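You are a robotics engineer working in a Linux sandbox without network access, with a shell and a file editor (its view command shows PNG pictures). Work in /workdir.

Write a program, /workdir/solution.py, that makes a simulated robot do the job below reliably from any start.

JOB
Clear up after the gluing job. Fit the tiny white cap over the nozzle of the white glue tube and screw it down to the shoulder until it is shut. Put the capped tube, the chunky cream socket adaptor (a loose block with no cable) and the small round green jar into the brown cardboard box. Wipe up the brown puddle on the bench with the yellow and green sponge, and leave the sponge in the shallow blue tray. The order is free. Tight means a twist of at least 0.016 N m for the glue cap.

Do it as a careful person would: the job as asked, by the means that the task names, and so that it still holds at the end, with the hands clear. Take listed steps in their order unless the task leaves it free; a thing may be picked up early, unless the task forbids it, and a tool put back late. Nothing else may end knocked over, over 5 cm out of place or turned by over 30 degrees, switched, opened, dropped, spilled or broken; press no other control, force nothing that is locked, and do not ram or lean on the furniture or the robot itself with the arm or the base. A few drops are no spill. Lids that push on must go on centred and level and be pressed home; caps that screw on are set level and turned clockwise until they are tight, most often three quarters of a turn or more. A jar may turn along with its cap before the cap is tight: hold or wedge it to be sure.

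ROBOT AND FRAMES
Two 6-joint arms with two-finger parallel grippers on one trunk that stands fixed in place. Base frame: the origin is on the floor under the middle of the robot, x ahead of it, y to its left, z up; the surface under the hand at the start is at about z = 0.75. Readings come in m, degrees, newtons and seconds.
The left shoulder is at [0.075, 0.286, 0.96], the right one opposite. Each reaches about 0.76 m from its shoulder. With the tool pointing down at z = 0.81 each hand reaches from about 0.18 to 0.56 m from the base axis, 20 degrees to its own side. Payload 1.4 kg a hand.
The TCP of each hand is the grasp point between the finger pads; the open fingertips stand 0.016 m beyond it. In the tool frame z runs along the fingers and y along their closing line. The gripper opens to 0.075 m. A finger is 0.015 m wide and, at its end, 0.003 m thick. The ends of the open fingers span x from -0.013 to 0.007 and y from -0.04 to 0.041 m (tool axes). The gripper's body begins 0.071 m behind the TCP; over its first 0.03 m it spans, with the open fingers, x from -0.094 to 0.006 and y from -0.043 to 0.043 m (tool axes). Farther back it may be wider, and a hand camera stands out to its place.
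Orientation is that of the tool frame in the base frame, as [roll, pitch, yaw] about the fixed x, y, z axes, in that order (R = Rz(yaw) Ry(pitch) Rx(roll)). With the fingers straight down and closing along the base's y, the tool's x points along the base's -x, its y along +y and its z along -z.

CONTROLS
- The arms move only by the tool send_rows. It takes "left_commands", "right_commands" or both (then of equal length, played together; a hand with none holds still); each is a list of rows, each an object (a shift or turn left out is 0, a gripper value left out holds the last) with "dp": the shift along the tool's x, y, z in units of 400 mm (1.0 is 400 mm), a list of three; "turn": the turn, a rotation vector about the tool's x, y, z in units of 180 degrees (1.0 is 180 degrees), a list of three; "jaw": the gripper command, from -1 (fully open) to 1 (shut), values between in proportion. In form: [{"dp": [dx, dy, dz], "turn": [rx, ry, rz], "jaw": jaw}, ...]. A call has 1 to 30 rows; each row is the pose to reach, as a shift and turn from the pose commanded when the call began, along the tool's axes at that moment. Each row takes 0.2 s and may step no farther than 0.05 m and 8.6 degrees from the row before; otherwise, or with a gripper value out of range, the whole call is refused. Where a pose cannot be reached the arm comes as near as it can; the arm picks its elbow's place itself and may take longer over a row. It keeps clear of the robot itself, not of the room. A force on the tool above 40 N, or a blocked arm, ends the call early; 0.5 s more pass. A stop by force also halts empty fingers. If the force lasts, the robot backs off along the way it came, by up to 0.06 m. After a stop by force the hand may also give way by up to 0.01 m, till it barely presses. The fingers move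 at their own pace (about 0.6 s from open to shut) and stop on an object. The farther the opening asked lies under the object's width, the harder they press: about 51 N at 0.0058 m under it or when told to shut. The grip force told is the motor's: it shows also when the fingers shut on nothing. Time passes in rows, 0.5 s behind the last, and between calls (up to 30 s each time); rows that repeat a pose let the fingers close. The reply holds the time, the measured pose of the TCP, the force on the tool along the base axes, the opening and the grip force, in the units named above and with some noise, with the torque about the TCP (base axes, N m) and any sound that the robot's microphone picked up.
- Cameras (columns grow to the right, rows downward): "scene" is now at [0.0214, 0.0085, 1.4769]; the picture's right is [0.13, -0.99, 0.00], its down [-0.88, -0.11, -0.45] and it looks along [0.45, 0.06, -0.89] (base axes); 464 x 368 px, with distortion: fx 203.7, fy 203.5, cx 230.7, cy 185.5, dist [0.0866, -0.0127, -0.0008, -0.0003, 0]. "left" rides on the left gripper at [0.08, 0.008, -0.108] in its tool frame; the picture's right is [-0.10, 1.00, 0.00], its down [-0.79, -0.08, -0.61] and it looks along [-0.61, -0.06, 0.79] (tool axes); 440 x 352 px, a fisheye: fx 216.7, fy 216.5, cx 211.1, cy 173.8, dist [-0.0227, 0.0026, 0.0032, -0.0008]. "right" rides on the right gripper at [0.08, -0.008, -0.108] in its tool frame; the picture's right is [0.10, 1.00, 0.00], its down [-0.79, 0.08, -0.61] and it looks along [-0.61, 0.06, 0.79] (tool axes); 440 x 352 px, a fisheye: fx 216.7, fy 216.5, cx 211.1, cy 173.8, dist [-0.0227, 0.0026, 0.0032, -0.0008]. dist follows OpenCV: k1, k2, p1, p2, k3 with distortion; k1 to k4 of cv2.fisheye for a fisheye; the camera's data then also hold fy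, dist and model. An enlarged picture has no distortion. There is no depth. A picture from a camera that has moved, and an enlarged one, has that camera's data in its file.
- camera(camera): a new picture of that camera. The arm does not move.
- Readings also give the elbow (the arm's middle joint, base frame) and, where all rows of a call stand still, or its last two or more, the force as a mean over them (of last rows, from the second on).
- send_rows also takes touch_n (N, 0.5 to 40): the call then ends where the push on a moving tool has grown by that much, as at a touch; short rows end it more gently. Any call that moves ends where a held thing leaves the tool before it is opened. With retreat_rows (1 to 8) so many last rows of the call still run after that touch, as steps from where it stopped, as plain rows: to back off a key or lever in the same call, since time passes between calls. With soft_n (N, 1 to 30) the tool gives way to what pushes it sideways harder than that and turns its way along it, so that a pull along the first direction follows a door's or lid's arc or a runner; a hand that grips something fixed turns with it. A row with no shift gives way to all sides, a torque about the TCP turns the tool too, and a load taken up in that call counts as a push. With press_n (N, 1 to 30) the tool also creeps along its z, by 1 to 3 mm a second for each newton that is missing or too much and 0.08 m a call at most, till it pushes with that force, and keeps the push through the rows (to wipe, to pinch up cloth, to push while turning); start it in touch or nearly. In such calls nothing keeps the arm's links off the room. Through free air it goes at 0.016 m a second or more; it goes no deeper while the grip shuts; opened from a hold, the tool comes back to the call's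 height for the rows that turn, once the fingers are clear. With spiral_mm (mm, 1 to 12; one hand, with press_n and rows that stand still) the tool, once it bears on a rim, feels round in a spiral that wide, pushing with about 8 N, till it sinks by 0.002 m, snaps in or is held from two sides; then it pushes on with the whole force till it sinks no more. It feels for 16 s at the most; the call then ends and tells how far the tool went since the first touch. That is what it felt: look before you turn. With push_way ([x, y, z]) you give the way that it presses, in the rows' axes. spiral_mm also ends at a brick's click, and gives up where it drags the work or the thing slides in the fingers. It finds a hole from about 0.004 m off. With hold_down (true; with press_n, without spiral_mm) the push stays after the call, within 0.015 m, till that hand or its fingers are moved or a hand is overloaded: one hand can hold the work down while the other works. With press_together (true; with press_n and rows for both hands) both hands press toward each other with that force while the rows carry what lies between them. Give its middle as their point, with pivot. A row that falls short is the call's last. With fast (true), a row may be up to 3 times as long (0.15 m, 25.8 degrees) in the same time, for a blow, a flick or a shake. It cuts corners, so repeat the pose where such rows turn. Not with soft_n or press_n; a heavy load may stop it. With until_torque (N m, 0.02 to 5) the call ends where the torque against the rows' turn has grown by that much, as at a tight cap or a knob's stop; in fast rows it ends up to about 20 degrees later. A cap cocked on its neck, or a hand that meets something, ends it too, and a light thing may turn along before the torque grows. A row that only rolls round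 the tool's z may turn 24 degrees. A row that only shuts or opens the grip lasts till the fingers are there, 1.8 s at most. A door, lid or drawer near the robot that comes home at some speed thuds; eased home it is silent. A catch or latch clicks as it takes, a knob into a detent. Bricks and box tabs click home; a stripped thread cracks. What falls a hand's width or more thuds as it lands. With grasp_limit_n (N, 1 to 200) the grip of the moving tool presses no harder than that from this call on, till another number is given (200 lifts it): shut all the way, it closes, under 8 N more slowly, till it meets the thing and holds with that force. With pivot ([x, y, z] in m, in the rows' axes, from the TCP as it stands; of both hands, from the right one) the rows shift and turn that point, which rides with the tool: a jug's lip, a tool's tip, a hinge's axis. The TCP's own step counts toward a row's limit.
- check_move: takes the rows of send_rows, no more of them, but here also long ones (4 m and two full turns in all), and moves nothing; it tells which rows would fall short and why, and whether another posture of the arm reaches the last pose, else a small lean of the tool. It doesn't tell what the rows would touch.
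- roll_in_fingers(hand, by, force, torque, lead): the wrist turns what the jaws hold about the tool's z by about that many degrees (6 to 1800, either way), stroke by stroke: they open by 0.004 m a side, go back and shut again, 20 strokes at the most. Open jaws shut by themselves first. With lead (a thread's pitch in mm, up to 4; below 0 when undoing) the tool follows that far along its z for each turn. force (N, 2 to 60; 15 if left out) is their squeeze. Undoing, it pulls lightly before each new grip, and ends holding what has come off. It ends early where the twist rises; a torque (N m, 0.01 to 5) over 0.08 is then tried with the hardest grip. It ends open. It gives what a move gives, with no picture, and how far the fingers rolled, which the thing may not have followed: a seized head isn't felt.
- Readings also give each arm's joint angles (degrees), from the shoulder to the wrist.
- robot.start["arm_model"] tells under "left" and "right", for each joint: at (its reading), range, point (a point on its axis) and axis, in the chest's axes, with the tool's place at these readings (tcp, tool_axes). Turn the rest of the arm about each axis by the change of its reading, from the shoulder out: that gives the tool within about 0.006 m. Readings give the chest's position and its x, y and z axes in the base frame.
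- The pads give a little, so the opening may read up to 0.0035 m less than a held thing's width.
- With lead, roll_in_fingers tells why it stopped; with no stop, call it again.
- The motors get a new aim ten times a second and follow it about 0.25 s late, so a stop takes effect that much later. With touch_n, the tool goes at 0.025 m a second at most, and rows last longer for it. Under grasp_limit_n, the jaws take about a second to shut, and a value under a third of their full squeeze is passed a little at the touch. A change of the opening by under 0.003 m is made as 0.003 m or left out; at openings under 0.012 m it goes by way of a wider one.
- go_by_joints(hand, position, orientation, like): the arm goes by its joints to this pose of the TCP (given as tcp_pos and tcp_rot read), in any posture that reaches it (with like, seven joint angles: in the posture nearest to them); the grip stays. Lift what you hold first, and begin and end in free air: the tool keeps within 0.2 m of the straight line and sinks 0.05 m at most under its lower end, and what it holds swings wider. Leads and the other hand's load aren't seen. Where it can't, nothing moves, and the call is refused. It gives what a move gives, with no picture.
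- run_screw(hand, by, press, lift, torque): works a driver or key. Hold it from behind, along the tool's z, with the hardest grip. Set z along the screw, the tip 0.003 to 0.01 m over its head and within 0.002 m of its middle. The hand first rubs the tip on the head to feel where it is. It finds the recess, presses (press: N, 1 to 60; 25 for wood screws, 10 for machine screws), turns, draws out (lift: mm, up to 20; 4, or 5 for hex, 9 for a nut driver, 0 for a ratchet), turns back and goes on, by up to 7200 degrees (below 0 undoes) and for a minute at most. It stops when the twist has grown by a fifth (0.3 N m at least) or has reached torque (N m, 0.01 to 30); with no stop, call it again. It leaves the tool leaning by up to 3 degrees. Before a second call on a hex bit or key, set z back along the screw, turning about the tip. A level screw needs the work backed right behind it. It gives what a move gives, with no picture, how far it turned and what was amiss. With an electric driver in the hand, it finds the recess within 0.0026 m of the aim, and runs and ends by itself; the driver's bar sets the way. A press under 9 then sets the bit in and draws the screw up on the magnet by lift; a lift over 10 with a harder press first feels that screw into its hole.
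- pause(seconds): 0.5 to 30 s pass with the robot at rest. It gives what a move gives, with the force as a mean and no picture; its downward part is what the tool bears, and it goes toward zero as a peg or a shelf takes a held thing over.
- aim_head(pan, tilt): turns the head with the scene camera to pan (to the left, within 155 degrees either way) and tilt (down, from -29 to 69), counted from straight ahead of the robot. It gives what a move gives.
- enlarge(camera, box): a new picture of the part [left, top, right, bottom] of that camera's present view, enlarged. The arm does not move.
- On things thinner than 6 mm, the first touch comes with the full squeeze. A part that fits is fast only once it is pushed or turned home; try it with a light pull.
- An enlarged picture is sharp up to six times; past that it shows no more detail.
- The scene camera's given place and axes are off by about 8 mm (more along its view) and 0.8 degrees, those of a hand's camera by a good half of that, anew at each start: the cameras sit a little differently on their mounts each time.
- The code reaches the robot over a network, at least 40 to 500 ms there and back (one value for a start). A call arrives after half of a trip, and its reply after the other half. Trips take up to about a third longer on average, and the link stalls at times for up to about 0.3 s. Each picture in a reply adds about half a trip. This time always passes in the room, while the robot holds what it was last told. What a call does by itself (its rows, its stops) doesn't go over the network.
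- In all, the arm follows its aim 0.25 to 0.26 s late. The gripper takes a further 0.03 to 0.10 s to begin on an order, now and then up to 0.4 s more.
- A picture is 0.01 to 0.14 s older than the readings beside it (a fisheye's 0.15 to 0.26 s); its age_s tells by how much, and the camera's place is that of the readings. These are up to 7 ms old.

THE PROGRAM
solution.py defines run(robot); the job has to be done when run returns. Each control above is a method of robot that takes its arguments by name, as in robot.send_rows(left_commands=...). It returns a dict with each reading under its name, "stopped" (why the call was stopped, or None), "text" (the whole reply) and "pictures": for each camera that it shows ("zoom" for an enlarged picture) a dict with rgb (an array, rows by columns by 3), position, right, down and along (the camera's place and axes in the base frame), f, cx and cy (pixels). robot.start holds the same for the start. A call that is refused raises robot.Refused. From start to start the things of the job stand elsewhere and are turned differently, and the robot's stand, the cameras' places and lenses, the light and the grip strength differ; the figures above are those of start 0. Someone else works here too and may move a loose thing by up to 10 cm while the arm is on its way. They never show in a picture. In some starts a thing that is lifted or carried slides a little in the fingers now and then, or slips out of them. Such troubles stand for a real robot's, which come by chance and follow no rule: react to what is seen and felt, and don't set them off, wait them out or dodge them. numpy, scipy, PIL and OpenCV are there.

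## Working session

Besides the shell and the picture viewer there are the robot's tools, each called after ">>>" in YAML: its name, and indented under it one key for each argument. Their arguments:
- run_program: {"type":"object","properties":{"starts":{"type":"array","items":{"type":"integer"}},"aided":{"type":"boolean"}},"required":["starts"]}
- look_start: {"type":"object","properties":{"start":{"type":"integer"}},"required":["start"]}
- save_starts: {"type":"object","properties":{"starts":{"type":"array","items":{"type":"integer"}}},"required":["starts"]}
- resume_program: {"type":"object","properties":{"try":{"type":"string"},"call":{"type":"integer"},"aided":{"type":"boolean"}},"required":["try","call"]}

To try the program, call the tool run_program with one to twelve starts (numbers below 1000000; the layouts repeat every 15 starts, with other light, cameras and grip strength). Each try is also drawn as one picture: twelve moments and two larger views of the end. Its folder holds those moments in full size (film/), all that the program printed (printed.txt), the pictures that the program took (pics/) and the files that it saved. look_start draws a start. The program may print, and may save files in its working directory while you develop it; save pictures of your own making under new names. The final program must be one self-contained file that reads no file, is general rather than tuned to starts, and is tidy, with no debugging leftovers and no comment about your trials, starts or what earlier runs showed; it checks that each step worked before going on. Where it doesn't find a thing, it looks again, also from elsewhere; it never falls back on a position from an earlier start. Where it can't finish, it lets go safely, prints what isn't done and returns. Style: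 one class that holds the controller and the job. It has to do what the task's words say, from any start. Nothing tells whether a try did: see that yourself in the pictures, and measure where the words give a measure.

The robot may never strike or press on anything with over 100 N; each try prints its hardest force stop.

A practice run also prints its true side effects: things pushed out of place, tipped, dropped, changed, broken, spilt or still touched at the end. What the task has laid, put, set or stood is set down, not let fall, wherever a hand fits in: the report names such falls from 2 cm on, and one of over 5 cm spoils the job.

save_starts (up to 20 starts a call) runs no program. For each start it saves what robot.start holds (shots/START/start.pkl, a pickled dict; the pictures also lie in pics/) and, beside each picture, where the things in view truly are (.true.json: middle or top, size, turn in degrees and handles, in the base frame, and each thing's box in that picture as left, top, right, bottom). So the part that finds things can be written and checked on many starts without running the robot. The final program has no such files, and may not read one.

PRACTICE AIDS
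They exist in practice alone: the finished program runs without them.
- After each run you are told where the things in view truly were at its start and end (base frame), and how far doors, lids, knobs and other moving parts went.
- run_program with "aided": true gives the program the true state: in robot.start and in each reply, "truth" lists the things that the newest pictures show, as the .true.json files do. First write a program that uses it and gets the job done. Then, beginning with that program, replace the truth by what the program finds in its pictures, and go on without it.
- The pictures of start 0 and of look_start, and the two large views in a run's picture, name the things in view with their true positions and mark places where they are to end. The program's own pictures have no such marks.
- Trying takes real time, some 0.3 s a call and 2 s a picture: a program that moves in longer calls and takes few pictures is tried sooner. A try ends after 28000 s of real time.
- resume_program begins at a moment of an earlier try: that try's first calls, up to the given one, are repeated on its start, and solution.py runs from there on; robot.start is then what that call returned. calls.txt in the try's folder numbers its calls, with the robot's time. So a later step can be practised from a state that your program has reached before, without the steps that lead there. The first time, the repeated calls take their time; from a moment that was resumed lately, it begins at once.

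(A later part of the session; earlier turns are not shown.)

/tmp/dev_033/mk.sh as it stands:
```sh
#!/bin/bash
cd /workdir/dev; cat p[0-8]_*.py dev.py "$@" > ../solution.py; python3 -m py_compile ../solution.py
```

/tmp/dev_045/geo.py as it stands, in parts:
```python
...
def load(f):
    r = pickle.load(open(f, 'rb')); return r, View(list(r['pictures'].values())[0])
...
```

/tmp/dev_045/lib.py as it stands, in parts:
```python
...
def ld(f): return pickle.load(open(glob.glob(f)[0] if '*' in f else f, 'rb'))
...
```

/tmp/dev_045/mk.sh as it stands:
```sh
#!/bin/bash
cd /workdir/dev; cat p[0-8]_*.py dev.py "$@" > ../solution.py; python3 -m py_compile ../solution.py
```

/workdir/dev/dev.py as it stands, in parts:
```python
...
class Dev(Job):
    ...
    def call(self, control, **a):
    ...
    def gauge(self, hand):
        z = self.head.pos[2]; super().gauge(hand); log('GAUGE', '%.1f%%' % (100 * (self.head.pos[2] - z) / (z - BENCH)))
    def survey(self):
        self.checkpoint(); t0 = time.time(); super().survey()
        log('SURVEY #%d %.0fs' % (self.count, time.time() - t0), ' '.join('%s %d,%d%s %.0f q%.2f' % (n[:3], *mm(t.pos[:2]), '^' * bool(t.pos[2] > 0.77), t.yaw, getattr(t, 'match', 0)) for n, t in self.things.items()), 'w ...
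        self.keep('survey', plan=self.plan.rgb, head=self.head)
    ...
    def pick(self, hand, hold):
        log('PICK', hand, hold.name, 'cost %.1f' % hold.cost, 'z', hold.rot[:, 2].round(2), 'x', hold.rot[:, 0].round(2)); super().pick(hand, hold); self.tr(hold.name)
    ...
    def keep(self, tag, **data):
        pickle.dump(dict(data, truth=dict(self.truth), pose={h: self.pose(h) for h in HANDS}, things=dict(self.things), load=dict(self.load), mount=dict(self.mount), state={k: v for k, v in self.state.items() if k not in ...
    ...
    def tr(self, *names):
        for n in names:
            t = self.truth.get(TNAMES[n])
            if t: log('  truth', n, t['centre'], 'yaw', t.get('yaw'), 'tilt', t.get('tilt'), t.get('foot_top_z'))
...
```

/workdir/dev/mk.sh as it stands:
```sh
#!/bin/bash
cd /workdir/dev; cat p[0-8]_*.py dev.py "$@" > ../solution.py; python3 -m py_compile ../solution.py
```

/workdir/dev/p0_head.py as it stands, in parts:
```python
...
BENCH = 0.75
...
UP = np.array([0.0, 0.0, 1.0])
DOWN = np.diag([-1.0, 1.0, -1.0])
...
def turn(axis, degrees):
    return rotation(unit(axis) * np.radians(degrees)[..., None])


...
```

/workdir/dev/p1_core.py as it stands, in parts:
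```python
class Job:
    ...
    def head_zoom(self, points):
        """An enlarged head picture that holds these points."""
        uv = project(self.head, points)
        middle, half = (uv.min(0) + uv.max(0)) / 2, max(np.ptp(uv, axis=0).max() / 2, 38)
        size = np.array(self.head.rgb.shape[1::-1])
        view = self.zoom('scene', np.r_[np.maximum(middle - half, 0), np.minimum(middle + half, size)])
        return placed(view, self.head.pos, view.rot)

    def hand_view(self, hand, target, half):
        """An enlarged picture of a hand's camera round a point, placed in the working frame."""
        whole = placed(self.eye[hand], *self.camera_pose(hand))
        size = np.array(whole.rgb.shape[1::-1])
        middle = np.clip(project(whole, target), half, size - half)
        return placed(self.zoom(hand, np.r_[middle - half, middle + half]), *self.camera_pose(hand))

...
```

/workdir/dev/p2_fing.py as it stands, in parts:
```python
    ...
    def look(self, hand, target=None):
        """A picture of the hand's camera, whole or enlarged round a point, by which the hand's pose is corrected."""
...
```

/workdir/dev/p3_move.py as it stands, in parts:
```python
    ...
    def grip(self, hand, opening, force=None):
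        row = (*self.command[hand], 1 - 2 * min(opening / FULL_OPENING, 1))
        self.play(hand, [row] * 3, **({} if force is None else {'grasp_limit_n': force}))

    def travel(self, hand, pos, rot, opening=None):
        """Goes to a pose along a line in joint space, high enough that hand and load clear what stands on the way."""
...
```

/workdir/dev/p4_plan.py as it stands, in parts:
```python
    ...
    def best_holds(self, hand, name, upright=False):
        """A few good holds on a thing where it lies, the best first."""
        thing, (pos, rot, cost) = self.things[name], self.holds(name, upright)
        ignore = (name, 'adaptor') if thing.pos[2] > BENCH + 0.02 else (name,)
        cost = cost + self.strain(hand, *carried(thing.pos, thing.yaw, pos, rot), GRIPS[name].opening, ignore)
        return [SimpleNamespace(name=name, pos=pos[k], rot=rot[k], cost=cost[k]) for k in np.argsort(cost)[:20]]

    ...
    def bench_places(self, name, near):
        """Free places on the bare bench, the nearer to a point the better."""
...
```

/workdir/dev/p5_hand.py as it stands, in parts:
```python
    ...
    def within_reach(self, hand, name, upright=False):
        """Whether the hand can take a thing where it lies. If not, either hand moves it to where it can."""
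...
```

```bash
cd /workdir/dev; cat p7_cap.py p8_run.py dev.py e13.py lib.py sub.py
```

```text
    # ---- capping

    def in_tool(self, hand, base, axis):
        pos, rot = self.pose(hand)
        return (base - pos) @ rot, axis @ rot

    def from_tool(self, hand, base, axis):
        pos, rot = self.pose(hand)
        return pos + rot @ base, rot @ axis

    def fit_held(self, view, shape, base, axis, across, depth, tilt, gaps, least):
        """Fits a round body whose place is known so well across the line of sight and along it."""
        spread = (frame(base - view.pos, view.rot[:, 0]) * (*np.broadcast_to(across, 2), depth)).T
        base, axis, match = fit_round(view, shape, base, axis, spread, tilt, gaps)
        if match < least:
            raise RuntimeError('the tube or its cap is not seen where it should be')
        return base, axis

    def present_tube(self):
        """Holds the tube nozzle up where the right hand can work on it, and returns a picture of it in the fingers."""
        load = self.load['left']
        spots = STATION + np.array([(x, y, 0) for x in np.linspace(-0.04, 0.06, 6) for y in np.linspace(-0.06, 0.04, 6)])
        rots = np.array([turn(np.cross(UP, out), 12) @ frame(out, -UP) for out in (spots - self.arm['left'].points[0]) * (1, 1, 0)])
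        tail = spots[:, None] + (footprint('tube') - load.pos) @ load.rot @ np.swapaxes(rots, 1, 2)
        cost = self.strain('left', spots, rots, 0.04, ('tube',), 0) + (np.maximum(0.03 - self.clearance(tail, ('tube',)), 0) / 0.01) ** 3
        room = sample(self.room, plan_pixels(spots)[None])[0]
        if 'cap' in self.things:
            cost += (np.maximum(0.11 - np.linalg.norm((spots - self.things['cap'].pos)[:, :2], axis=1), 0) / 0.02) ** 2
        best = (cost + 10 * np.linalg.norm(spots - STATION, axis=1) - 40 * np.minimum(room, 0.06)).argmin()
        self.travel('left', spots[best], rots[best])
        self.nozzle = (TUBE_RIM - load.pos) @ load.rot, TUBE_AXIS @ load.rot
        base, axis = self.from_tool('left', *self.nozzle)
        view = self.hand_view('left', base + axis * 0.01, 45)
        shape = NOZZLE_BELOW if 'cap' in self.things else TUBE_BELOW
        base, axis = self.fit_held(view, shape, base, axis, (0.001, 0.004), 0.0005, (2, 0.5), (0.0006, 0.0003), 0.3)
        self.nozzle, self.link = self.in_tool('left', base, axis), None
        out = unit(rots[best][:, 2] * (1, 1, 0))
        self.things['upright'] = SimpleNamespace(pos=np.r_[base[:2], base[2] + 0.03 - SIZE['upright'][2]] - out * 0.06,
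                                                 yaw=np.degrees(np.arctan2(out[1], out[0])))
        return view

    def sight_tube(self, bare):
        """Finds the tube's rim with both hands' cameras, and with it how their ideas of the working frame differ.

        Returns the two pictures, and the rim and the axis for the right hand. Bare tells that the nozzle is in view.
        """
        base, axis = self.from_tool('left', *self.nozzle)
        below = self.hand_view('left', base + axis * 0.018, 37)
        base, axis = self.fit_held(below, NOZZLE_BELOW if bare else TUBE_BELOW, base, axis, (0.0005, 0.0015), 0.0001,
                                   (1 if bare else 0.3, 0), (0.0005, 0.0003), 0.35)
        self.nozzle = self.in_tool('left', base, axis)
        if self.link is None:
            above = self.hand_view('right', base + axis * 0.02, 55)
            self.link = self.fit_held(above, SHOULDER, base, axis, 0.009, 0.009, 0, (0.002, 0.0007), 0.5)[0] - base, np.zeros(3)
        else:
            above = self.hand_view('right', base + self.link[0] + axis * 0.018, 37)
        rim, upward = self.fit_held(above, NOZZLE_ABOVE if bare else SHOULDER, base + self.link[0], unit(axis + self.link[1]),
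                                    0.002, 0.0001, 4 if bare else 0, (0.0008, 0.0003), 0.4)
        if np.linalg.norm(upward - axis) > 0.09:  # the tube has tipped in the fingers, which shows best from above
            self.nozzle, axis = self.in_tool('left', base, upward), upward
        self.link = rim - base, upward - axis
        return above, below, rim, upward

    def sight_nozzle(self, stage):
        """Where the neck's top and axis are for the right hand, and the cap's axis."""
        above, below, rim, axis = self.sight_tube(stage < 3)
        mouth, cap_axis = self.from_tool('right', *self.cap)
        if stage < 3:
            mouth, cap_axis = self.fit_held(above, CAP_HELD, mouth, cap_axis, 0.0008, 0.0002, (0.4, 1.5), (0.0005, 0.0003), 0.3)
            self.cap = self.in_tool('right', mouth, cap_axis)
        if 0 < stage < 4:  # the left camera tells the right one's error in depth
            guess = mouth - self.link[0]
            seen = self.fit_held(below, CAP_MOUTH, guess, unit(cap_axis - self.link[1]), 0.002, 0.0001, 1, (0.001, 0.0003), 0.4)[0]
            depth, sight = unit(rim - above.pos), unit(seen - below.pos)
            across = np.cross(depth, sight)
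            error = depth * (np.cross(guess - seen, sight) @ across) / (across @ across)
            rim, self.link = rim + error, (self.link[0] + error, self.link[1])
        return rim + axis * NECK_TOP, axis, cap_axis

    def seat_cap(self):
        """Brings the cap over the nozzle and lowers it onto the neck in steps, looking before each."""
        load = self.load['right']
        self.cap = (-UP * CAP_SUNK - load.pos) @ load.rot, UP @ load.rot
        self.hover(self.cap[0][2] + 0.042)
        for stage, height in enumerate((0.021, 0.017, 0.009, 0.003, 0.001, -0.002)):
            neck, axis, cap_axis = self.sight_nozzle(stage)
            rot, lean = self.pose('right')[1], np.cross(cap_axis, axis)
            rot = rotation(lean) @ rot if np.linalg.norm(lean) > 0.02 else rot
            self.glide('right', (neck + axis * height - rot @ self.cap[0], rot), step=0.01)
            self.trim('right', neck + axis * height, self.cap[0], 0.0004, 0.0015 if height > 0 else 0.004)
            for hand in HANDS:
                self.check_load(hand)
        self.load['right'], self.to_turn = None, 360
        del self.things['cap']
        self.roll(90, 2 * TIGHT_TWIST)

    def hover(self, height, opening=None):
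        """Brings the right hand over the held tube's rim, along its axis."""
        base, axis = self.from_tool('left', *self.nozzle)
        self.travel('right', base + axis * height, frame(-axis, heading(-140)), opening)
        self.look('right', base - UP * 0.08)

    def roll(self, degrees, twist):
        """Turns the right tool clockwise about the cap's axis. Tells whether this twist stopped it."""
        (pos, rot), parts = self.pose('right'), np.linspace(0, 1, int(degrees / 7.5) + 2)[1:]
        rots = rot @ turn(UP, degrees * parts)
        way = pos + (rot - rots) @ self.cap[0] + np.outer(parts, rot[:, 2]) * PITCH * degrees / 360
        stopped = self.glide('right', *zip(way, rots), until_torque=twist)
        self.to_turn -= np.degrees(rotvec(rot.T @ self.pose('right')[1])[2])
        self.check_load('left')
        return stopped

    def sees_cap_on(self, view):
        """Whether a picture of the left camera shows the cap on the nozzle."""
        base, axis = self.from_tool('left', *self.nozzle)
        spread = frame(axis, view.rot[:, 0]).T * [[0.0007], [0.00001], [0.0015]]
        return fit_round(view, CAP_WHOLE, base + axis * CAP_SEAT, axis, spread, 1, (0.0006, 0.0003))[2] > 0.4

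    def face_cap(self):
        """Brings the open right fingers to either side of the cap's collar."""
        self.grip('right', CAP_OPENING)
        self.cap = COLLAR_HOLD + UP * PITCH * np.clip(self.to_turn / 360, 0, 1), -UP
        for _ in range(4):
            rim, axis = np.add(self.from_tool('left', *self.nozzle), self.link)
            rot = frame(-axis, heading(-160))  # turned any less, the back of the hand meets the other hand
            self.glide('right', (rim - rot @ self.cap[0], rot), step=0.01)
            rim = self.sight_tube(False)[2]
            if np.linalg.norm(self.from_tool('right', *self.cap)[0] - rim) < 0.007:
                break
        self.trim('right', rim, self.cap[0], 0.001, 0.001)

    def take_collar(self):
        """Grips the cap's collar. Too small or too great a width tells that the right camera is out in depth."""
        for _ in range(4):
            self.grip('right', 0, 20)
            width = self.width('right')
            deeper = 0.003 if width < 0.0094 else -0.004 if width > 0.0135 else 0
            self.link = self.link[0] + self.camera_pose('right')[1][:, 2] * deeper, self.link[1]
            if 0.008 < width < 0.0135:
                return
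            self.face_cap()
        raise RuntimeError("the fingers do not find the cap's collar")

    def screw_cap(self):
        """Turns the cap, stroke by stroke, until it is down and the twist has stopped it three times there."""
        stops = 0
        for _ in range(16):
            self.face_cap()
            self.take_collar()
            stopped = self.roll(70, TIGHT_TWIST * (1 if self.to_turn < 120 else 2))
            stops = stops + (1 if self.to_turn < 60 else 0.4) if stopped else max(stops - 1, 0)
            if stops >= 3:
                return self.grip('right', CAP_OPENING)
        raise RuntimeError('the cap does not get tight')

    def close_tube(self):
        if self.to_turn is None:
            self.seek('cap')
        if not all(self.within_reach(hand, name, True) for hand, name in zip(HANDS, ('tube', 'cap')) if name in self.things):
            return
        self.pick('left', self.best_holds('left', 'tube', True)[0])
        view = self.present_tube()
        if 'cap' in self.things:
            self.pick('right', self.best_holds('right', 'cap', True)[0])
            self.seat_cap()
        elif not self.sees_cap_on(view):
            self.to_turn = None
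            raise RuntimeError('the cap is neither on the bench nor on the nozzle')
        else:
            self.to_turn = 360 if self.to_turn is None else self.to_turn
            self.hover(0.06, CAP_OPENING)
            self.sight_tube(False)
        self.screw_cap()
        self.tight = True
        self.lift('right')
        self.park('right')
        del self.things['upright']
        self.pack('tube')

    # ---- the job

    def chores(self):
        """What is still to do, in order, with the things that each needs and the chore that it has to wait for."""
        wiping, capping, packing = 'wipe up the puddle', 'cap the tube', 'put the %s into the box'
        on_top = 'tube' in self.things and self.things['tube'].pos[2] > BENCH + 0.02
        waits = {'tube': capping, 'adaptor': packing % 'tube' if on_top else None}
        chores = [Chore(wiping, ('sponge', 'tray'), self.wipe, None)] if len(self.puddle) else []
        if not self.inside('sponge', 'tray'):
            chores.append(Chore('leave the sponge in the tray', ('sponge', 'tray'), self.put_sponge_away, wiping))
        if not self.tight:
            chores.append(Chore(capping, ('tube',), self.close_tube, None))
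        return chores + [Chore(packing % name, (name, 'box'), partial(self.pack, name), waits.get(name))
                         for name in CARGO if name not in self.packed]

    def next_chore(self):
        """The first chore that is neither waiting nor given up; one that keeps failing lets the others go first."""
        todo = {chore.wording: chore for chore in self.chores() if self.attempts[chore.wording] < MOST_ATTEMPTS}
        ready = [chore for chore in todo.values() if chore.after not in todo]
        return min(ready, key=lambda chore: self.failures[chore.wording] // 2, default=None)

    def attempt(self, chore):
        self.attempts[chore.wording] += 1
        self.daring = 11 if self.failures[chore.wording] < 2 else 30
        for name in chore.needs:
            self.seek(name)
            if name not in self.things:
                raise RuntimeError('the %s is not found' % name)
        if chore.wording in [other.wording for other in self.chores()]:
            chore.step()

    def seek(self, name):
        """Looks with the hands' cameras, from several places, for a thing that the head has not seen."""
        for hand, side in (('right', -0.12), ('right', -0.36), ('left', 0.12), ('left', 0.36)):
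            if name in self.things:
                break
            if not self.sightings[hand]:
                self.calibrate(hand)
            spot = np.array([0.44, side, BENCH])
            self.travel(hand, spot + UP * 0.17, frame(-UP, (0, side, 0)), FULL_OPENING)
            view = self.look(hand, spot)
            if name == 'cap':
                image, seen = top_view(view)
                self.find_cap(overhead(image, view.pos), cv2.erode(np.uint8(seen), np.ones((41, 41))) * (self.room > 0.006))
            elif thing := locate(view, name):
                self.things[name] = thing
                if name in CARGO:
                    self.note_packing(name)
            if name in self.things or abs(side) > 0.3:
                self.park(hand)

    def let_go(self):
        """Sets down what the hands still hold, and takes them clear."""
        self.call('pause', seconds=1)
        for hand in reversed(HANDS):
            load = self.load[hand]
            try:
                if load and self.width(hand) > GRIPS[load.name].least / 2:
                    self.lift(hand)
                    self.put_on_bench(hand, self.bench_places(load.name, load.home))
            except (RuntimeError, self.robot.Refused) as trouble:
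                print('Setback:', trouble)
            self.load[hand] = None
            self.lift(hand)
            self.park(hand)
            self.things.pop('upright', None)

    def run(self):
        while self.failures[None] < 4:
            chore = None
            try:
                self.survey()
                if not self.gauged:
                    self.gauge('right')
                elif chore := self.next_chore():
                    self.attempt(chore)
                else:
                    break
            except (RuntimeError, self.robot.Refused) as trouble:
                print('Setback:', trouble)
                self.failures[chore and chore.wording] += 1
                self.let_go()
        for chore in self.chores():
            print('Not done:', chore.wording)

import pickle, time
np.set_printoptions(suppress=True, precision=4, linewidth=200)
def mm(v): return np.round(np.asarray(v) * 1000, 1)
TNAMES = {'tube': 'screen glue tube', 'cap': 'glue cap', 'adaptor': 'cream socket adaptor', 'jar': 'flux jar', 'sponge': 'sponge', 'tray': 'parts tray', 'box': 'box for repaired phones'}
LOG = open('log.txt', 'w', buffering=1)
def log(*a): print(*a, file=LOG)
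MAX_SETBACKS = 6
class Dev(Job):
    count = 0
    def __init__(self, robot):
        self.truth = {}
        self.note(robot.start)
        super().__init__(robot)
    def note(self, reply):
        for t in reply.get('truth') or []:
            if 'centre' in t: self.truth[t['name']] = t
    def call(self, control, **a):
        self.count += 1 + bool(self.stirred and a.get('camera') in HANDS)
        r = super().call(control, **a)
        self.note(r)
        if control not in ('enlarge', 'camera', 'aim_head'):
            for h in [h for h in HANDS if h + '_commands' in a or a.get('hand') == h]:
                p, R = self.reading(h)
                log('#%d %.0fs %s %s' % (self.count, r['clock'], control[:4], h[0]), len(a.get(h + '_commands', ())), 'at', mm(self.pose(h)[0]), 'F', r[h + '_ft_force'], *(('L', mm(self.pose('left')[0]), r['left_ft_force']) if h == 'right' and 'upright' in self.things else ()), 'w', r[h + '_width'], r[h + '_gripper_force'], r['stopped'] or '', {k: v for k, v in a.items() if 'commands' not in k and control == 'send_rows'} or '')
            extra = [l for l in r['text'].split('\n') if not l.startswith(('left_', 'right_', 'left joints', 'right joints', 'chest', 'head', 'clock'))]
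            if extra: log('    TEXT', extra)
        return r
    def register(self, hand, view):
        before = self.offset[hand]
        ok = super().register(hand, view)
        log('  reg', hand, ok and self.matched, mm(self.offset[hand][0]), 'change', mm(self.offset[hand][0] - before[0]), np.degrees(rotvec(before[1].T @ self.offset[hand][1])).round(1))
        self.keep(hand[0], view=SimpleNamespace(**{k: v for k, v in vars(view).items() if k != 'likeness'}), hand=hand)
        return ok
    def fit_fingers(self, hand, view):
        r = super().fit_fingers(hand, view); log('  fingers', hand, mm(r[0]), round(r[1], 2)); return r
    def gauge(self, hand):
        z = self.head.pos[2]; super().gauge(hand); log('GAUGE', '%.1f%%' % (100 * (self.head.pos[2] - z) / (z - BENCH)))
    def survey(self):
        self.checkpoint(); t0 = time.time(); super().survey()
        log('SURVEY #%d %.0fs' % (self.count, time.time() - t0), ' '.join('%s %d,%d%s %.0f q%.2f' % (n[:3], *mm(t.pos[:2]), '^' * bool(t.pos[2] > 0.77), t.yaw, getattr(t, 'match', 0)) for n, t in self.things.items()), 'wet', len(self.puddle), 'packed', list(self.packed))
        self.keep('survey', plan=self.plan.rgb, head=self.head)
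    def sight(self, hand, name):
        old = self.things[name]; t = super().sight(hand, name)
        log('  sight', name, mm(t.pos - old.pos), '%.1f q%.2f' % (t.yaw - old.yaw, t.match)); return t
    def sight_container(self, hand, name):
        old = self.things[name]; t = super().sight_container(hand, name)
        log('  sight', name, mm(t.pos - old.pos), '%.1f q%.2f' % (t.yaw - old.yaw, t.match)); return t
    def pick(self, hand, hold):
        log('PICK', hand, hold.name, 'cost %.1f' % hold.cost, 'z', hold.rot[:, 2].round(2), 'x', hold.rot[:, 0].round(2)); super().pick(hand, hold); self.tr(hold.name)
    def put(self, hand, place):
        name = self.load[hand].name
        log('PUT', hand, name, mm(place.pos), '%.0f cost %.1f' % (place.yaw, place.cost)); super().put(hand, place)
    def fit_held(self, view, shape, base, axis, across, depth, tilt, gaps, least):
        spread = (frame(base - view.pos, view.rot[:, 0]) * (*np.broadcast_to(across, 2), depth)).T
        b, a, q = fit_round(view, shape, base, axis, spread, tilt, gaps)
        names = {k: v for k, v in globals().items() if k.startswith(('SHOULDER', 'NOZZLE', 'CAP_', 'TUBE_B'))}
        tag = next((k for k, v in names.items() if v is shape), 'BODY')
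        LOG.write(' |%s q%.2f %.1f %.0fd' % (tag[:8], q, 1000 * np.linalg.norm(b - base), np.degrees(np.linalg.norm(a - axis))) + '\n' * (not self.link_ok()))
        im = vars(view).setdefault('drawn', view.rgb.copy()); num = vars(view).setdefault('num', '%03d%s' % (self.count, tag[:3]))
        p, o, sg = round_body(view, b[None], a[None], shape)
        for u, g in zip(project(view, p[0]), sg): cv2.circle(im, tuple(np.int32(np.round(u))), 1, {1: (255, 0, 0), -1: (0, 0, 255), 0: (0, 200, 0)}[g], -1)
        cv2.imwrite('m%s.png' % num, im[..., ::-1])
        pickle.dump(dict(view=SimpleNamespace(**{k: v for k, v in vars(view).items() if k != 'drawn'}), args=(shape, base, axis, across, depth, tilt, gaps), out=(b, a, q)), open('f%03d_%s.pkl' % (self.count, tag), 'wb'))
        if q < least: raise RuntimeError('the tube or its cap is not seen where it should be')
        return b, a
    def sight_nozzle(self, stage):
        neck, axis, cap_axis = super().sight_nozzle(stage); gap = self.from_tool('right', *self.cap)[0] - neck
        log('  STAGE', stage, 'h %.1f' % (gap @ axis * 1000), 'lat', mm(gap - axis * (gap @ axis)), 'tilt', np.degrees(np.cross(cap_axis, axis)).round(1), 'cap', mm(self.cap[0]), 'nozzle', mm(self.nozzle[0]), self.nozzle[1].round(2), 'link', mm(self.link[0]), self.short('cap', 'tube'), 'lag', np.degrees(self.lag['right']).round(2))
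        return neck, axis, cap_axis
    def roll(self, degrees, twist):
        before = self.pose('right')[1]
        r = super().roll(degrees, twist)
        log('  STROKE', r, '%.0f' % np.degrees(rotvec(before.T @ self.pose('right')[1])[2]), 'w', mm(self.width('right')), self.state['right_gripper_force'], twist, 'link', mm(self.link[0]), 'nozzle', mm(self.nozzle[0]), self.short('cap', 'tube'))
        return r
    def screw_cap(self):
        self.checkpoint(); super().screw_cap()
    def sees_cap_on(self, view):
        r = super().sees_cap_on(view); log('SEEK on nozzle', r); self.keep('on', view=view); return r
    def seek(self, name):
        known = name in self.things; super().seek(name)
        if not known: log('SEEK', name, name in self.things)
    def let_go(self):
        import traceback; log('SETBACK #%d' % self.count, [l.split()[-1] for l in traceback.format_exc().split('\n') if l.startswith('  File')][1:], traceback.format_exc().strip().split('\n')[-1][14:90]); self.setbacks = getattr(self, 'setbacks', 0) + 1
        if self.setbacks > MAX_SETBACKS: raise SystemExit(0)
        super().let_go()
    def keep(self, tag, **data):
        pickle.dump(dict(data, truth=dict(self.truth), pose={h: self.pose(h) for h in HANDS}, things=dict(self.things), load=dict(self.load), mount=dict(self.mount), state={k: v for k, v in self.state.items() if k not in ('pictures', 'text')}), open('k%03d_%s.pkl' % (self.count, tag), 'wb'))
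    def short(self, *names):
        return ' '.join('%s %d,%d,%d y%.0f t%s' % (n, *mm(t['centre']), t.get('yaw') or 0, t.get('tilt')) for n in names for t in [self.truth.get(TNAMES[n])] if t)
    def link_ok(self): return False
    def tr(self, *names):
        for n in names:
            t = self.truth.get(TNAMES[n])
            if t: log('  truth', n, t['centre'], 'yaw', t.get('yaw'), 'tilt', t.get('tilt'), t.get('foot_top_z'))
    def checkpoint(self, **extra):
        if self.head is None: return
        vars(self.plan).pop('likeness', None)
        d = {k: v for k, v in self.__dict__.items() if k not in ('robot', 'sift')}
        pickle.dump((d, extra), open('cp%03d.pkl' % self.count, 'wb')); log('checkpoint', self.count)
    @classmethod
    def resume(cls, robot, path):
        self = cls.__new__(cls); d, extra = pickle.load(open(path, 'rb'))
        self.__dict__.update(d); self.robot = robot; self.sift = cv2.SIFT_create(contrastThreshold=0.01)
        return self, SimpleNamespace(**extra)
def run(robot):
    Dev(robot).run()
import glob, pickle, sys, os
src = ''.join(open(f).read() for f in sorted(glob.glob('/workdir/dev/p[0-8]_*.py')))
exec(compile(src, 'lib_src', 'exec'), globals())
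np.set_printoptions(suppress=True, precision=4, linewidth=200)
from mos import mosaic
def mm(v): return np.round(np.asarray(v) * 1000, 1)
def ld(f): return pickle.load(open(glob.glob(f)[0] if '*' in f else f, 'rb'))
def offline(start=0):
    return Job(SimpleNamespace(start=ld('/workdir/shots/%d/start.pkl' % start)))
def show(ims, cols=3, scale=1.0): mosaic([np.ascontiguousarray(i[..., ::-1]) if i.ndim == 3 else cv2.cvtColor(i, cv2.COLOR_GRAY2BGR) for i in ims], '/tmp/a.png', cols, scale)
def draw(view, shape, base, axis, k=2, im=None):
    im = cv2.resize(view.rgb, None, fx=k, fy=k, interpolation=cv2.INTER_CUBIC) if im is None else im
    p, o, s = round_body(view, np.array([base]), np.array([axis]), shape)
    for u, sg in zip(project(view, p[0]), s): cv2.circle(im, tuple(np.int32(np.round((u + 0.5) * k - 0.5))), 1, {1: (255, 0, 0), -1: (0, 0, 255), 0: (0, 200, 0)}[sg], -1)
    return im
def sub(f,a,b):
    s=open(f).read(); assert s.count(a)==1,(f,a,s.count(a)); open(f,'w').write(s.replace(a,b))
def between(f,a,b,new):
    s=open(f).read(); assert s.count(a)==1,(f,a,s.count(a)); i=s.index(a); j=s.index(b,i+1) if b else len(s); open(f,'w').write(s[:i]+new+s[j:])
```

```bash
cd /workdir/dev; ./mk.sh e13.py; ls ../runs/047_start53* | grep -v '^[fm]' | tr '\n' ' '; echo; ls ../runs/047_start51* | grep -v '^[fm]' | tr '\n' ' '; echo; grep -il cap ../runs/047_start53*/*.txt; ls t*.py; cat t18.py 2>/dev/null; cat t10.py | head -20; cat data.py
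```

```text
calls.txt cp020.pkl cp060.pkl cp088.pkl cp110.pkl cp142.pkl cp164.pkl cp190.pkl cp215.pkl cp274.pkl cp328.pkl cp383.pkl cp438.pkl k009_survey.pkl k015_r.pkl k019_r.pkl k026_survey.pkl k032_r.pkl k036_r.pkl k039_r.pkl k046_r.pkl k054_r.pkl k066_survey.pkl k070_r.pkl k073_r.pkl k091_survey.pkl k095_r.pkl k098_r.pkl k106_r.pkl k116_survey.pkl k122_l.pkl k126_l.pkl k129_l.pkl k145_survey.pkl k149_r.pkl k152_r.pkl k160_r.pkl k170_survey.pkl k174_l.pkl k177_l.pkl k186_l.pkl k196_survey.pkl k200_l.pkl k203_l.pkl k211_l.pkl k221_survey.pkl k225_l.pkl k228_l.pkl k241_r.pkl k245_r.pkl k266_l.pkl k277_survey.pkl k281_r.pkl k285_r.pkl k292_l.pkl k296_l.pkl k303_l.pkl k306_l.pkl k320_l.pkl k331_survey.pkl k335_r.pkl k339_r.pkl k346_l.pkl k350_l.pkl k357_l.pkl k360_l.pkl k375_l.pkl k386_survey.pkl k390_r.pkl k394_r.pkl k401_l.pkl k405_l.pkl k412_l.pkl k415_l.pkl k429_l.pkl k441_survey.pkl k445_r.pkl k449_r.pkl k456_l.pkl k464_l.pkl k467_l.pkl k479_r.pkl log.txt pics printed.txt solution.py 
calls.txt cp020.pkl cp068.pkl cp092.pkl cp145.pkl cp205.pkl cp262.pkl cp286.pkl cp313.pkl cp370.pkl cp432.pkl cp487.pkl k009_survey.pkl k015_r.pkl k019_r.pkl k026_survey.pkl k032_r.pkl k036_r.pkl k039_r.pkl k047_r.pkl k057_r.pkl k071_survey.pkl k075_r.pkl k078_r.pkl k086_r.pkl k098_survey.pkl k102_r.pkl k106_r.pkl k115_l.pkl k119_l.pkl k123_l.pkl k130_r.pkl k133_r.pkl k141_r.pkl k151_survey.pkl k155_r.pkl k159_r.pkl k166_l.pkl k170_l.pkl k177_l.pkl k180_l.pkl k197_l.pkl k208_survey.pkl k212_r.pkl k216_r.pkl k223_l.pkl k227_l.pkl k234_l.pkl k237_l.pkl k254_l.pkl k265_survey.pkl k269_l.pkl k272_l.pkl k282_l.pkl k292_survey.pkl k296_l.pkl k299_l.pkl k309_l.pkl k319_survey.pkl k323_r.pkl k327_r.pkl k334_l.pkl k338_l.pkl k345_l.pkl k348_l.pkl k362_l.pkl k373_survey.pkl k377_r.pkl k381_r.pkl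 k388_l.pkl k392_l.pkl k399_l.pkl k402_l.pkl k414_r.pkl k424_l.pkl k435_survey.pkl k439_r.pkl k443_r.pkl k450_l.pkl k454_l.pkl k461_l.pkl k464_l.pkl k479_l.pkl k490_survey.pkl k494_r.pkl k498_r.pkl k505_l.pkl k509_l.pkl k516_l.pkl k519_l.pkl log.txt pics printed.txt solution.py 
../runs/047_start53/log.txt
../runs/047_start53/printed.txt
t1.py
t10.py
t11.py
t12.py
t13.py
t14.py
t15.py
t16.py
t17.py
t18.py
t2.py
t3.py
t4.py
t5.py
t6.py
t7.py
t8.py
t9.py
from t10 import *
d = '/workdir/runs/047_start51/'
j = restore(d + sorted(os.path.basename(f) for f in glob.glob(d + 'cp*'))[0])
j.arm = offline(0).arm
for k in ('k047_r', 'k057_r'):
    s = ld(d + k + '.pkl'); print(k, s['state']['right_joint angles'], s['state']['right_tcp_rot'], mm(s['pose']['right'][0]))
print(np.degrees(j.arm['right'].limits).T)
s = ld(d + 'k047_r.pkl'); j.state.update(s['state']); j.things = s['things']; j.load = s['load']; j.mount = s['mount']
p, R = s['pose']['right']; rp, rR = j.reading('right'); j.offset['right'] = (p - rp, rR.T @ R)
load = j.load['right']; place = j.best_place('right', load, j.tray_places()); print(place)
for yaw in j.tray_places()[1]:
    pos, rot = carried(place.pos, yaw, load.pos, load.rot); over = j.things['tray'].pos - 0.022 * rot[:, 0]
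    for P in (pos, np.r_[over[:2], pos[2] + 0.043]):
        a, ok = j.solve('right', P, rot); print(round(yaw), mm(P), np.degrees(a).round(), ok, j.strain('right', P[None], rot[None], 0.064, ('sponge', 'tray')))
print(np.array(j.state['arm_model']['right']['range']).T)
a0, _ = j.solve('right', np.array([0.4059, -0.1252, 0.8005]), R); p0, R0 = j.forward('right', a0)[:2]
j.state['right_tcp_pos'] = p0; j.state['right_tcp_rot'] = Rotation.from_matrix(R0).as_euler('xyz', degrees=True); j.state['right_joint angles'] = np.insert(np.degrees(a0), 2, 0); j.command['right'] = (p0, R0)
def play(hand, path, **o):
    a = a0
    for p_, r_, _ in path[-9:]:
        a, ok = j.inverse('right', p_, r_, a); print(mm(p_ + j.offset['right'][0]), r_[:, 2].round(2), np.degrees(a).round(), ok)
    raise SystemExit
j.play = play; j.travel('right', P, rot)
from lib import *
import time
def restore(path):
    j=Job.__new__(Job); j.__dict__.update(ld(path)[0]); return j
if __name__ == '__main__':
  for f in sys.argv[1:]:
    j=restore('/workdir/runs/' + f)
    print(f,{n:(mm(t.pos[:2]),round(t.yaw)) for n,t in j.things.items() if n in('jar','box','tube','adaptor')})
    pos,yaw,cost=j.box_places('jar'); print(len(pos),cost.min(), mm(pos[cost.argmin()]))
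    t0=time.time(); h=j.best_hold('left','jar',(pos,yaw,cost)); p=j.best_place('left',h,(pos,yaw,cost))
    P,R=carried(p.pos,p.yaw,h.pos,h.rot)
    print('  %.1f'%h.cost,h.rot[:,2].round(2),'place %.1f'%p.cost,mm(p.pos),round(p.yaw),'gap',mm(j.clearance((P+hand_points(0.056)@R.T)[None],('jar',))),'%.1fs'%(time.time()-t0))
from lib import *
exec(open('x_common.py').read().split('def look')[0])
NAMES = {'tube': TUBE, 'cap': CAP, 'adaptor': ADP, 'jar': 'flux jar', 'sponge': 'sponge', 'tray': 'parts tray', 'box': 'box for repaired phones'}
RUNS = sorted(glob.glob('/workdir/runs/01[78]_start*'), key=lambda f: int(f.split('start')[1]) % 15)
def true(d, name):
    t = d['truth'].get(NAMES[name])
    if not t: return None
    yaw = t.get('yaw')
    if name == 'sponge':
        c = np.array(t['corners']); e = np.roll(c, -1, 0) - c; e = e[np.linalg.norm(e[:, :2], axis=1).argmax()]; yaw = np.degrees(np.arctan2(e[1], e[0]))
    return np.array(t['centre']), yaw
def plan_of(s): return overhead(s['plan'], s['head'].pos)
def drawthing(view, name, t, im=None, k=1):
    im = cv2.resize(view.rgb, None, fx=k, fy=k, interpolation=cv2.INTER_CUBIC) if im is None else im
    for part in PARTS[name]:
        p, o = outline(part); R = turn(UP, t.yaw); p, o = t.pos + p @ R.T, o @ R.T
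        p[:, 2] -= (part[6] - part[5]) / 1000 * (((view.pos - p) * o).sum(-1) > 0)
        for u in project(view, p): cv2.circle(im, tuple(np.int32(np.round((u + .5) * k - .5))), 1, (255, 0, 0), -1)
    return im
```

```bash
cd /workdir/dev; cat > /tmp/q.py <<'E'
from data import *
s = ld('/workdir/runs/046_start42*/k0*_survey.pkl'); print(s['truth']['glue cap'])
E
cp /tmp/q.py q.py; python3 q.py; cat > e14.py <<'E'
def run(robot):
    job = Dev(robot); rnd = np.random.default_rng(int(job.state['right_tcp_pos'][0] * 1e4))
    job.survey(); job.gauge('right'); job.survey()
    if not job.within_reach('right', 'cap', True): job.survey()
    job.daring = 11
    job.pick('right', job.best_holds('right', 'cap', True)[0])
    pos, yaw, cost = job.bench_places('cap', np.array([0.42, -0.14, BENCH]) + rnd.normal(0, 0.04, 3) * (1, 1, 0))
    spot = pos[0]
    job.travel('right', spot + UP * 0.07, turn(UP, rnd.uniform(-60, 60)) @ DOWN @ turn((0, 1, 0), -35))
    job.grip('right', 0.04); job.load['right'] = None
    job.call('pause', seconds=2)
    job.survey(); job.tr('cap'); print(job.truth['glue cap'])
    c = np.r_[job.truth['glue cap']['centre'][:2], BENCH]
    job.keep('zoom', view=job.head_zoom([c]))
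    job.travel('right', c + UP * 0.08, DOWN, 0.025); job.look('right', c)
    job.keep('near', view=job.hand_view('right', c, 40))
E
./mk.sh e14.py
```

```text
{'name': 'glue cap', 'centre': [0.45, -0.22, 0.76], 'size': [0.012, 0.011, 0.019], 'yaw': 90.0, 'tilt': 0, 'foot_top_z': [0.75, 0.769]}
```

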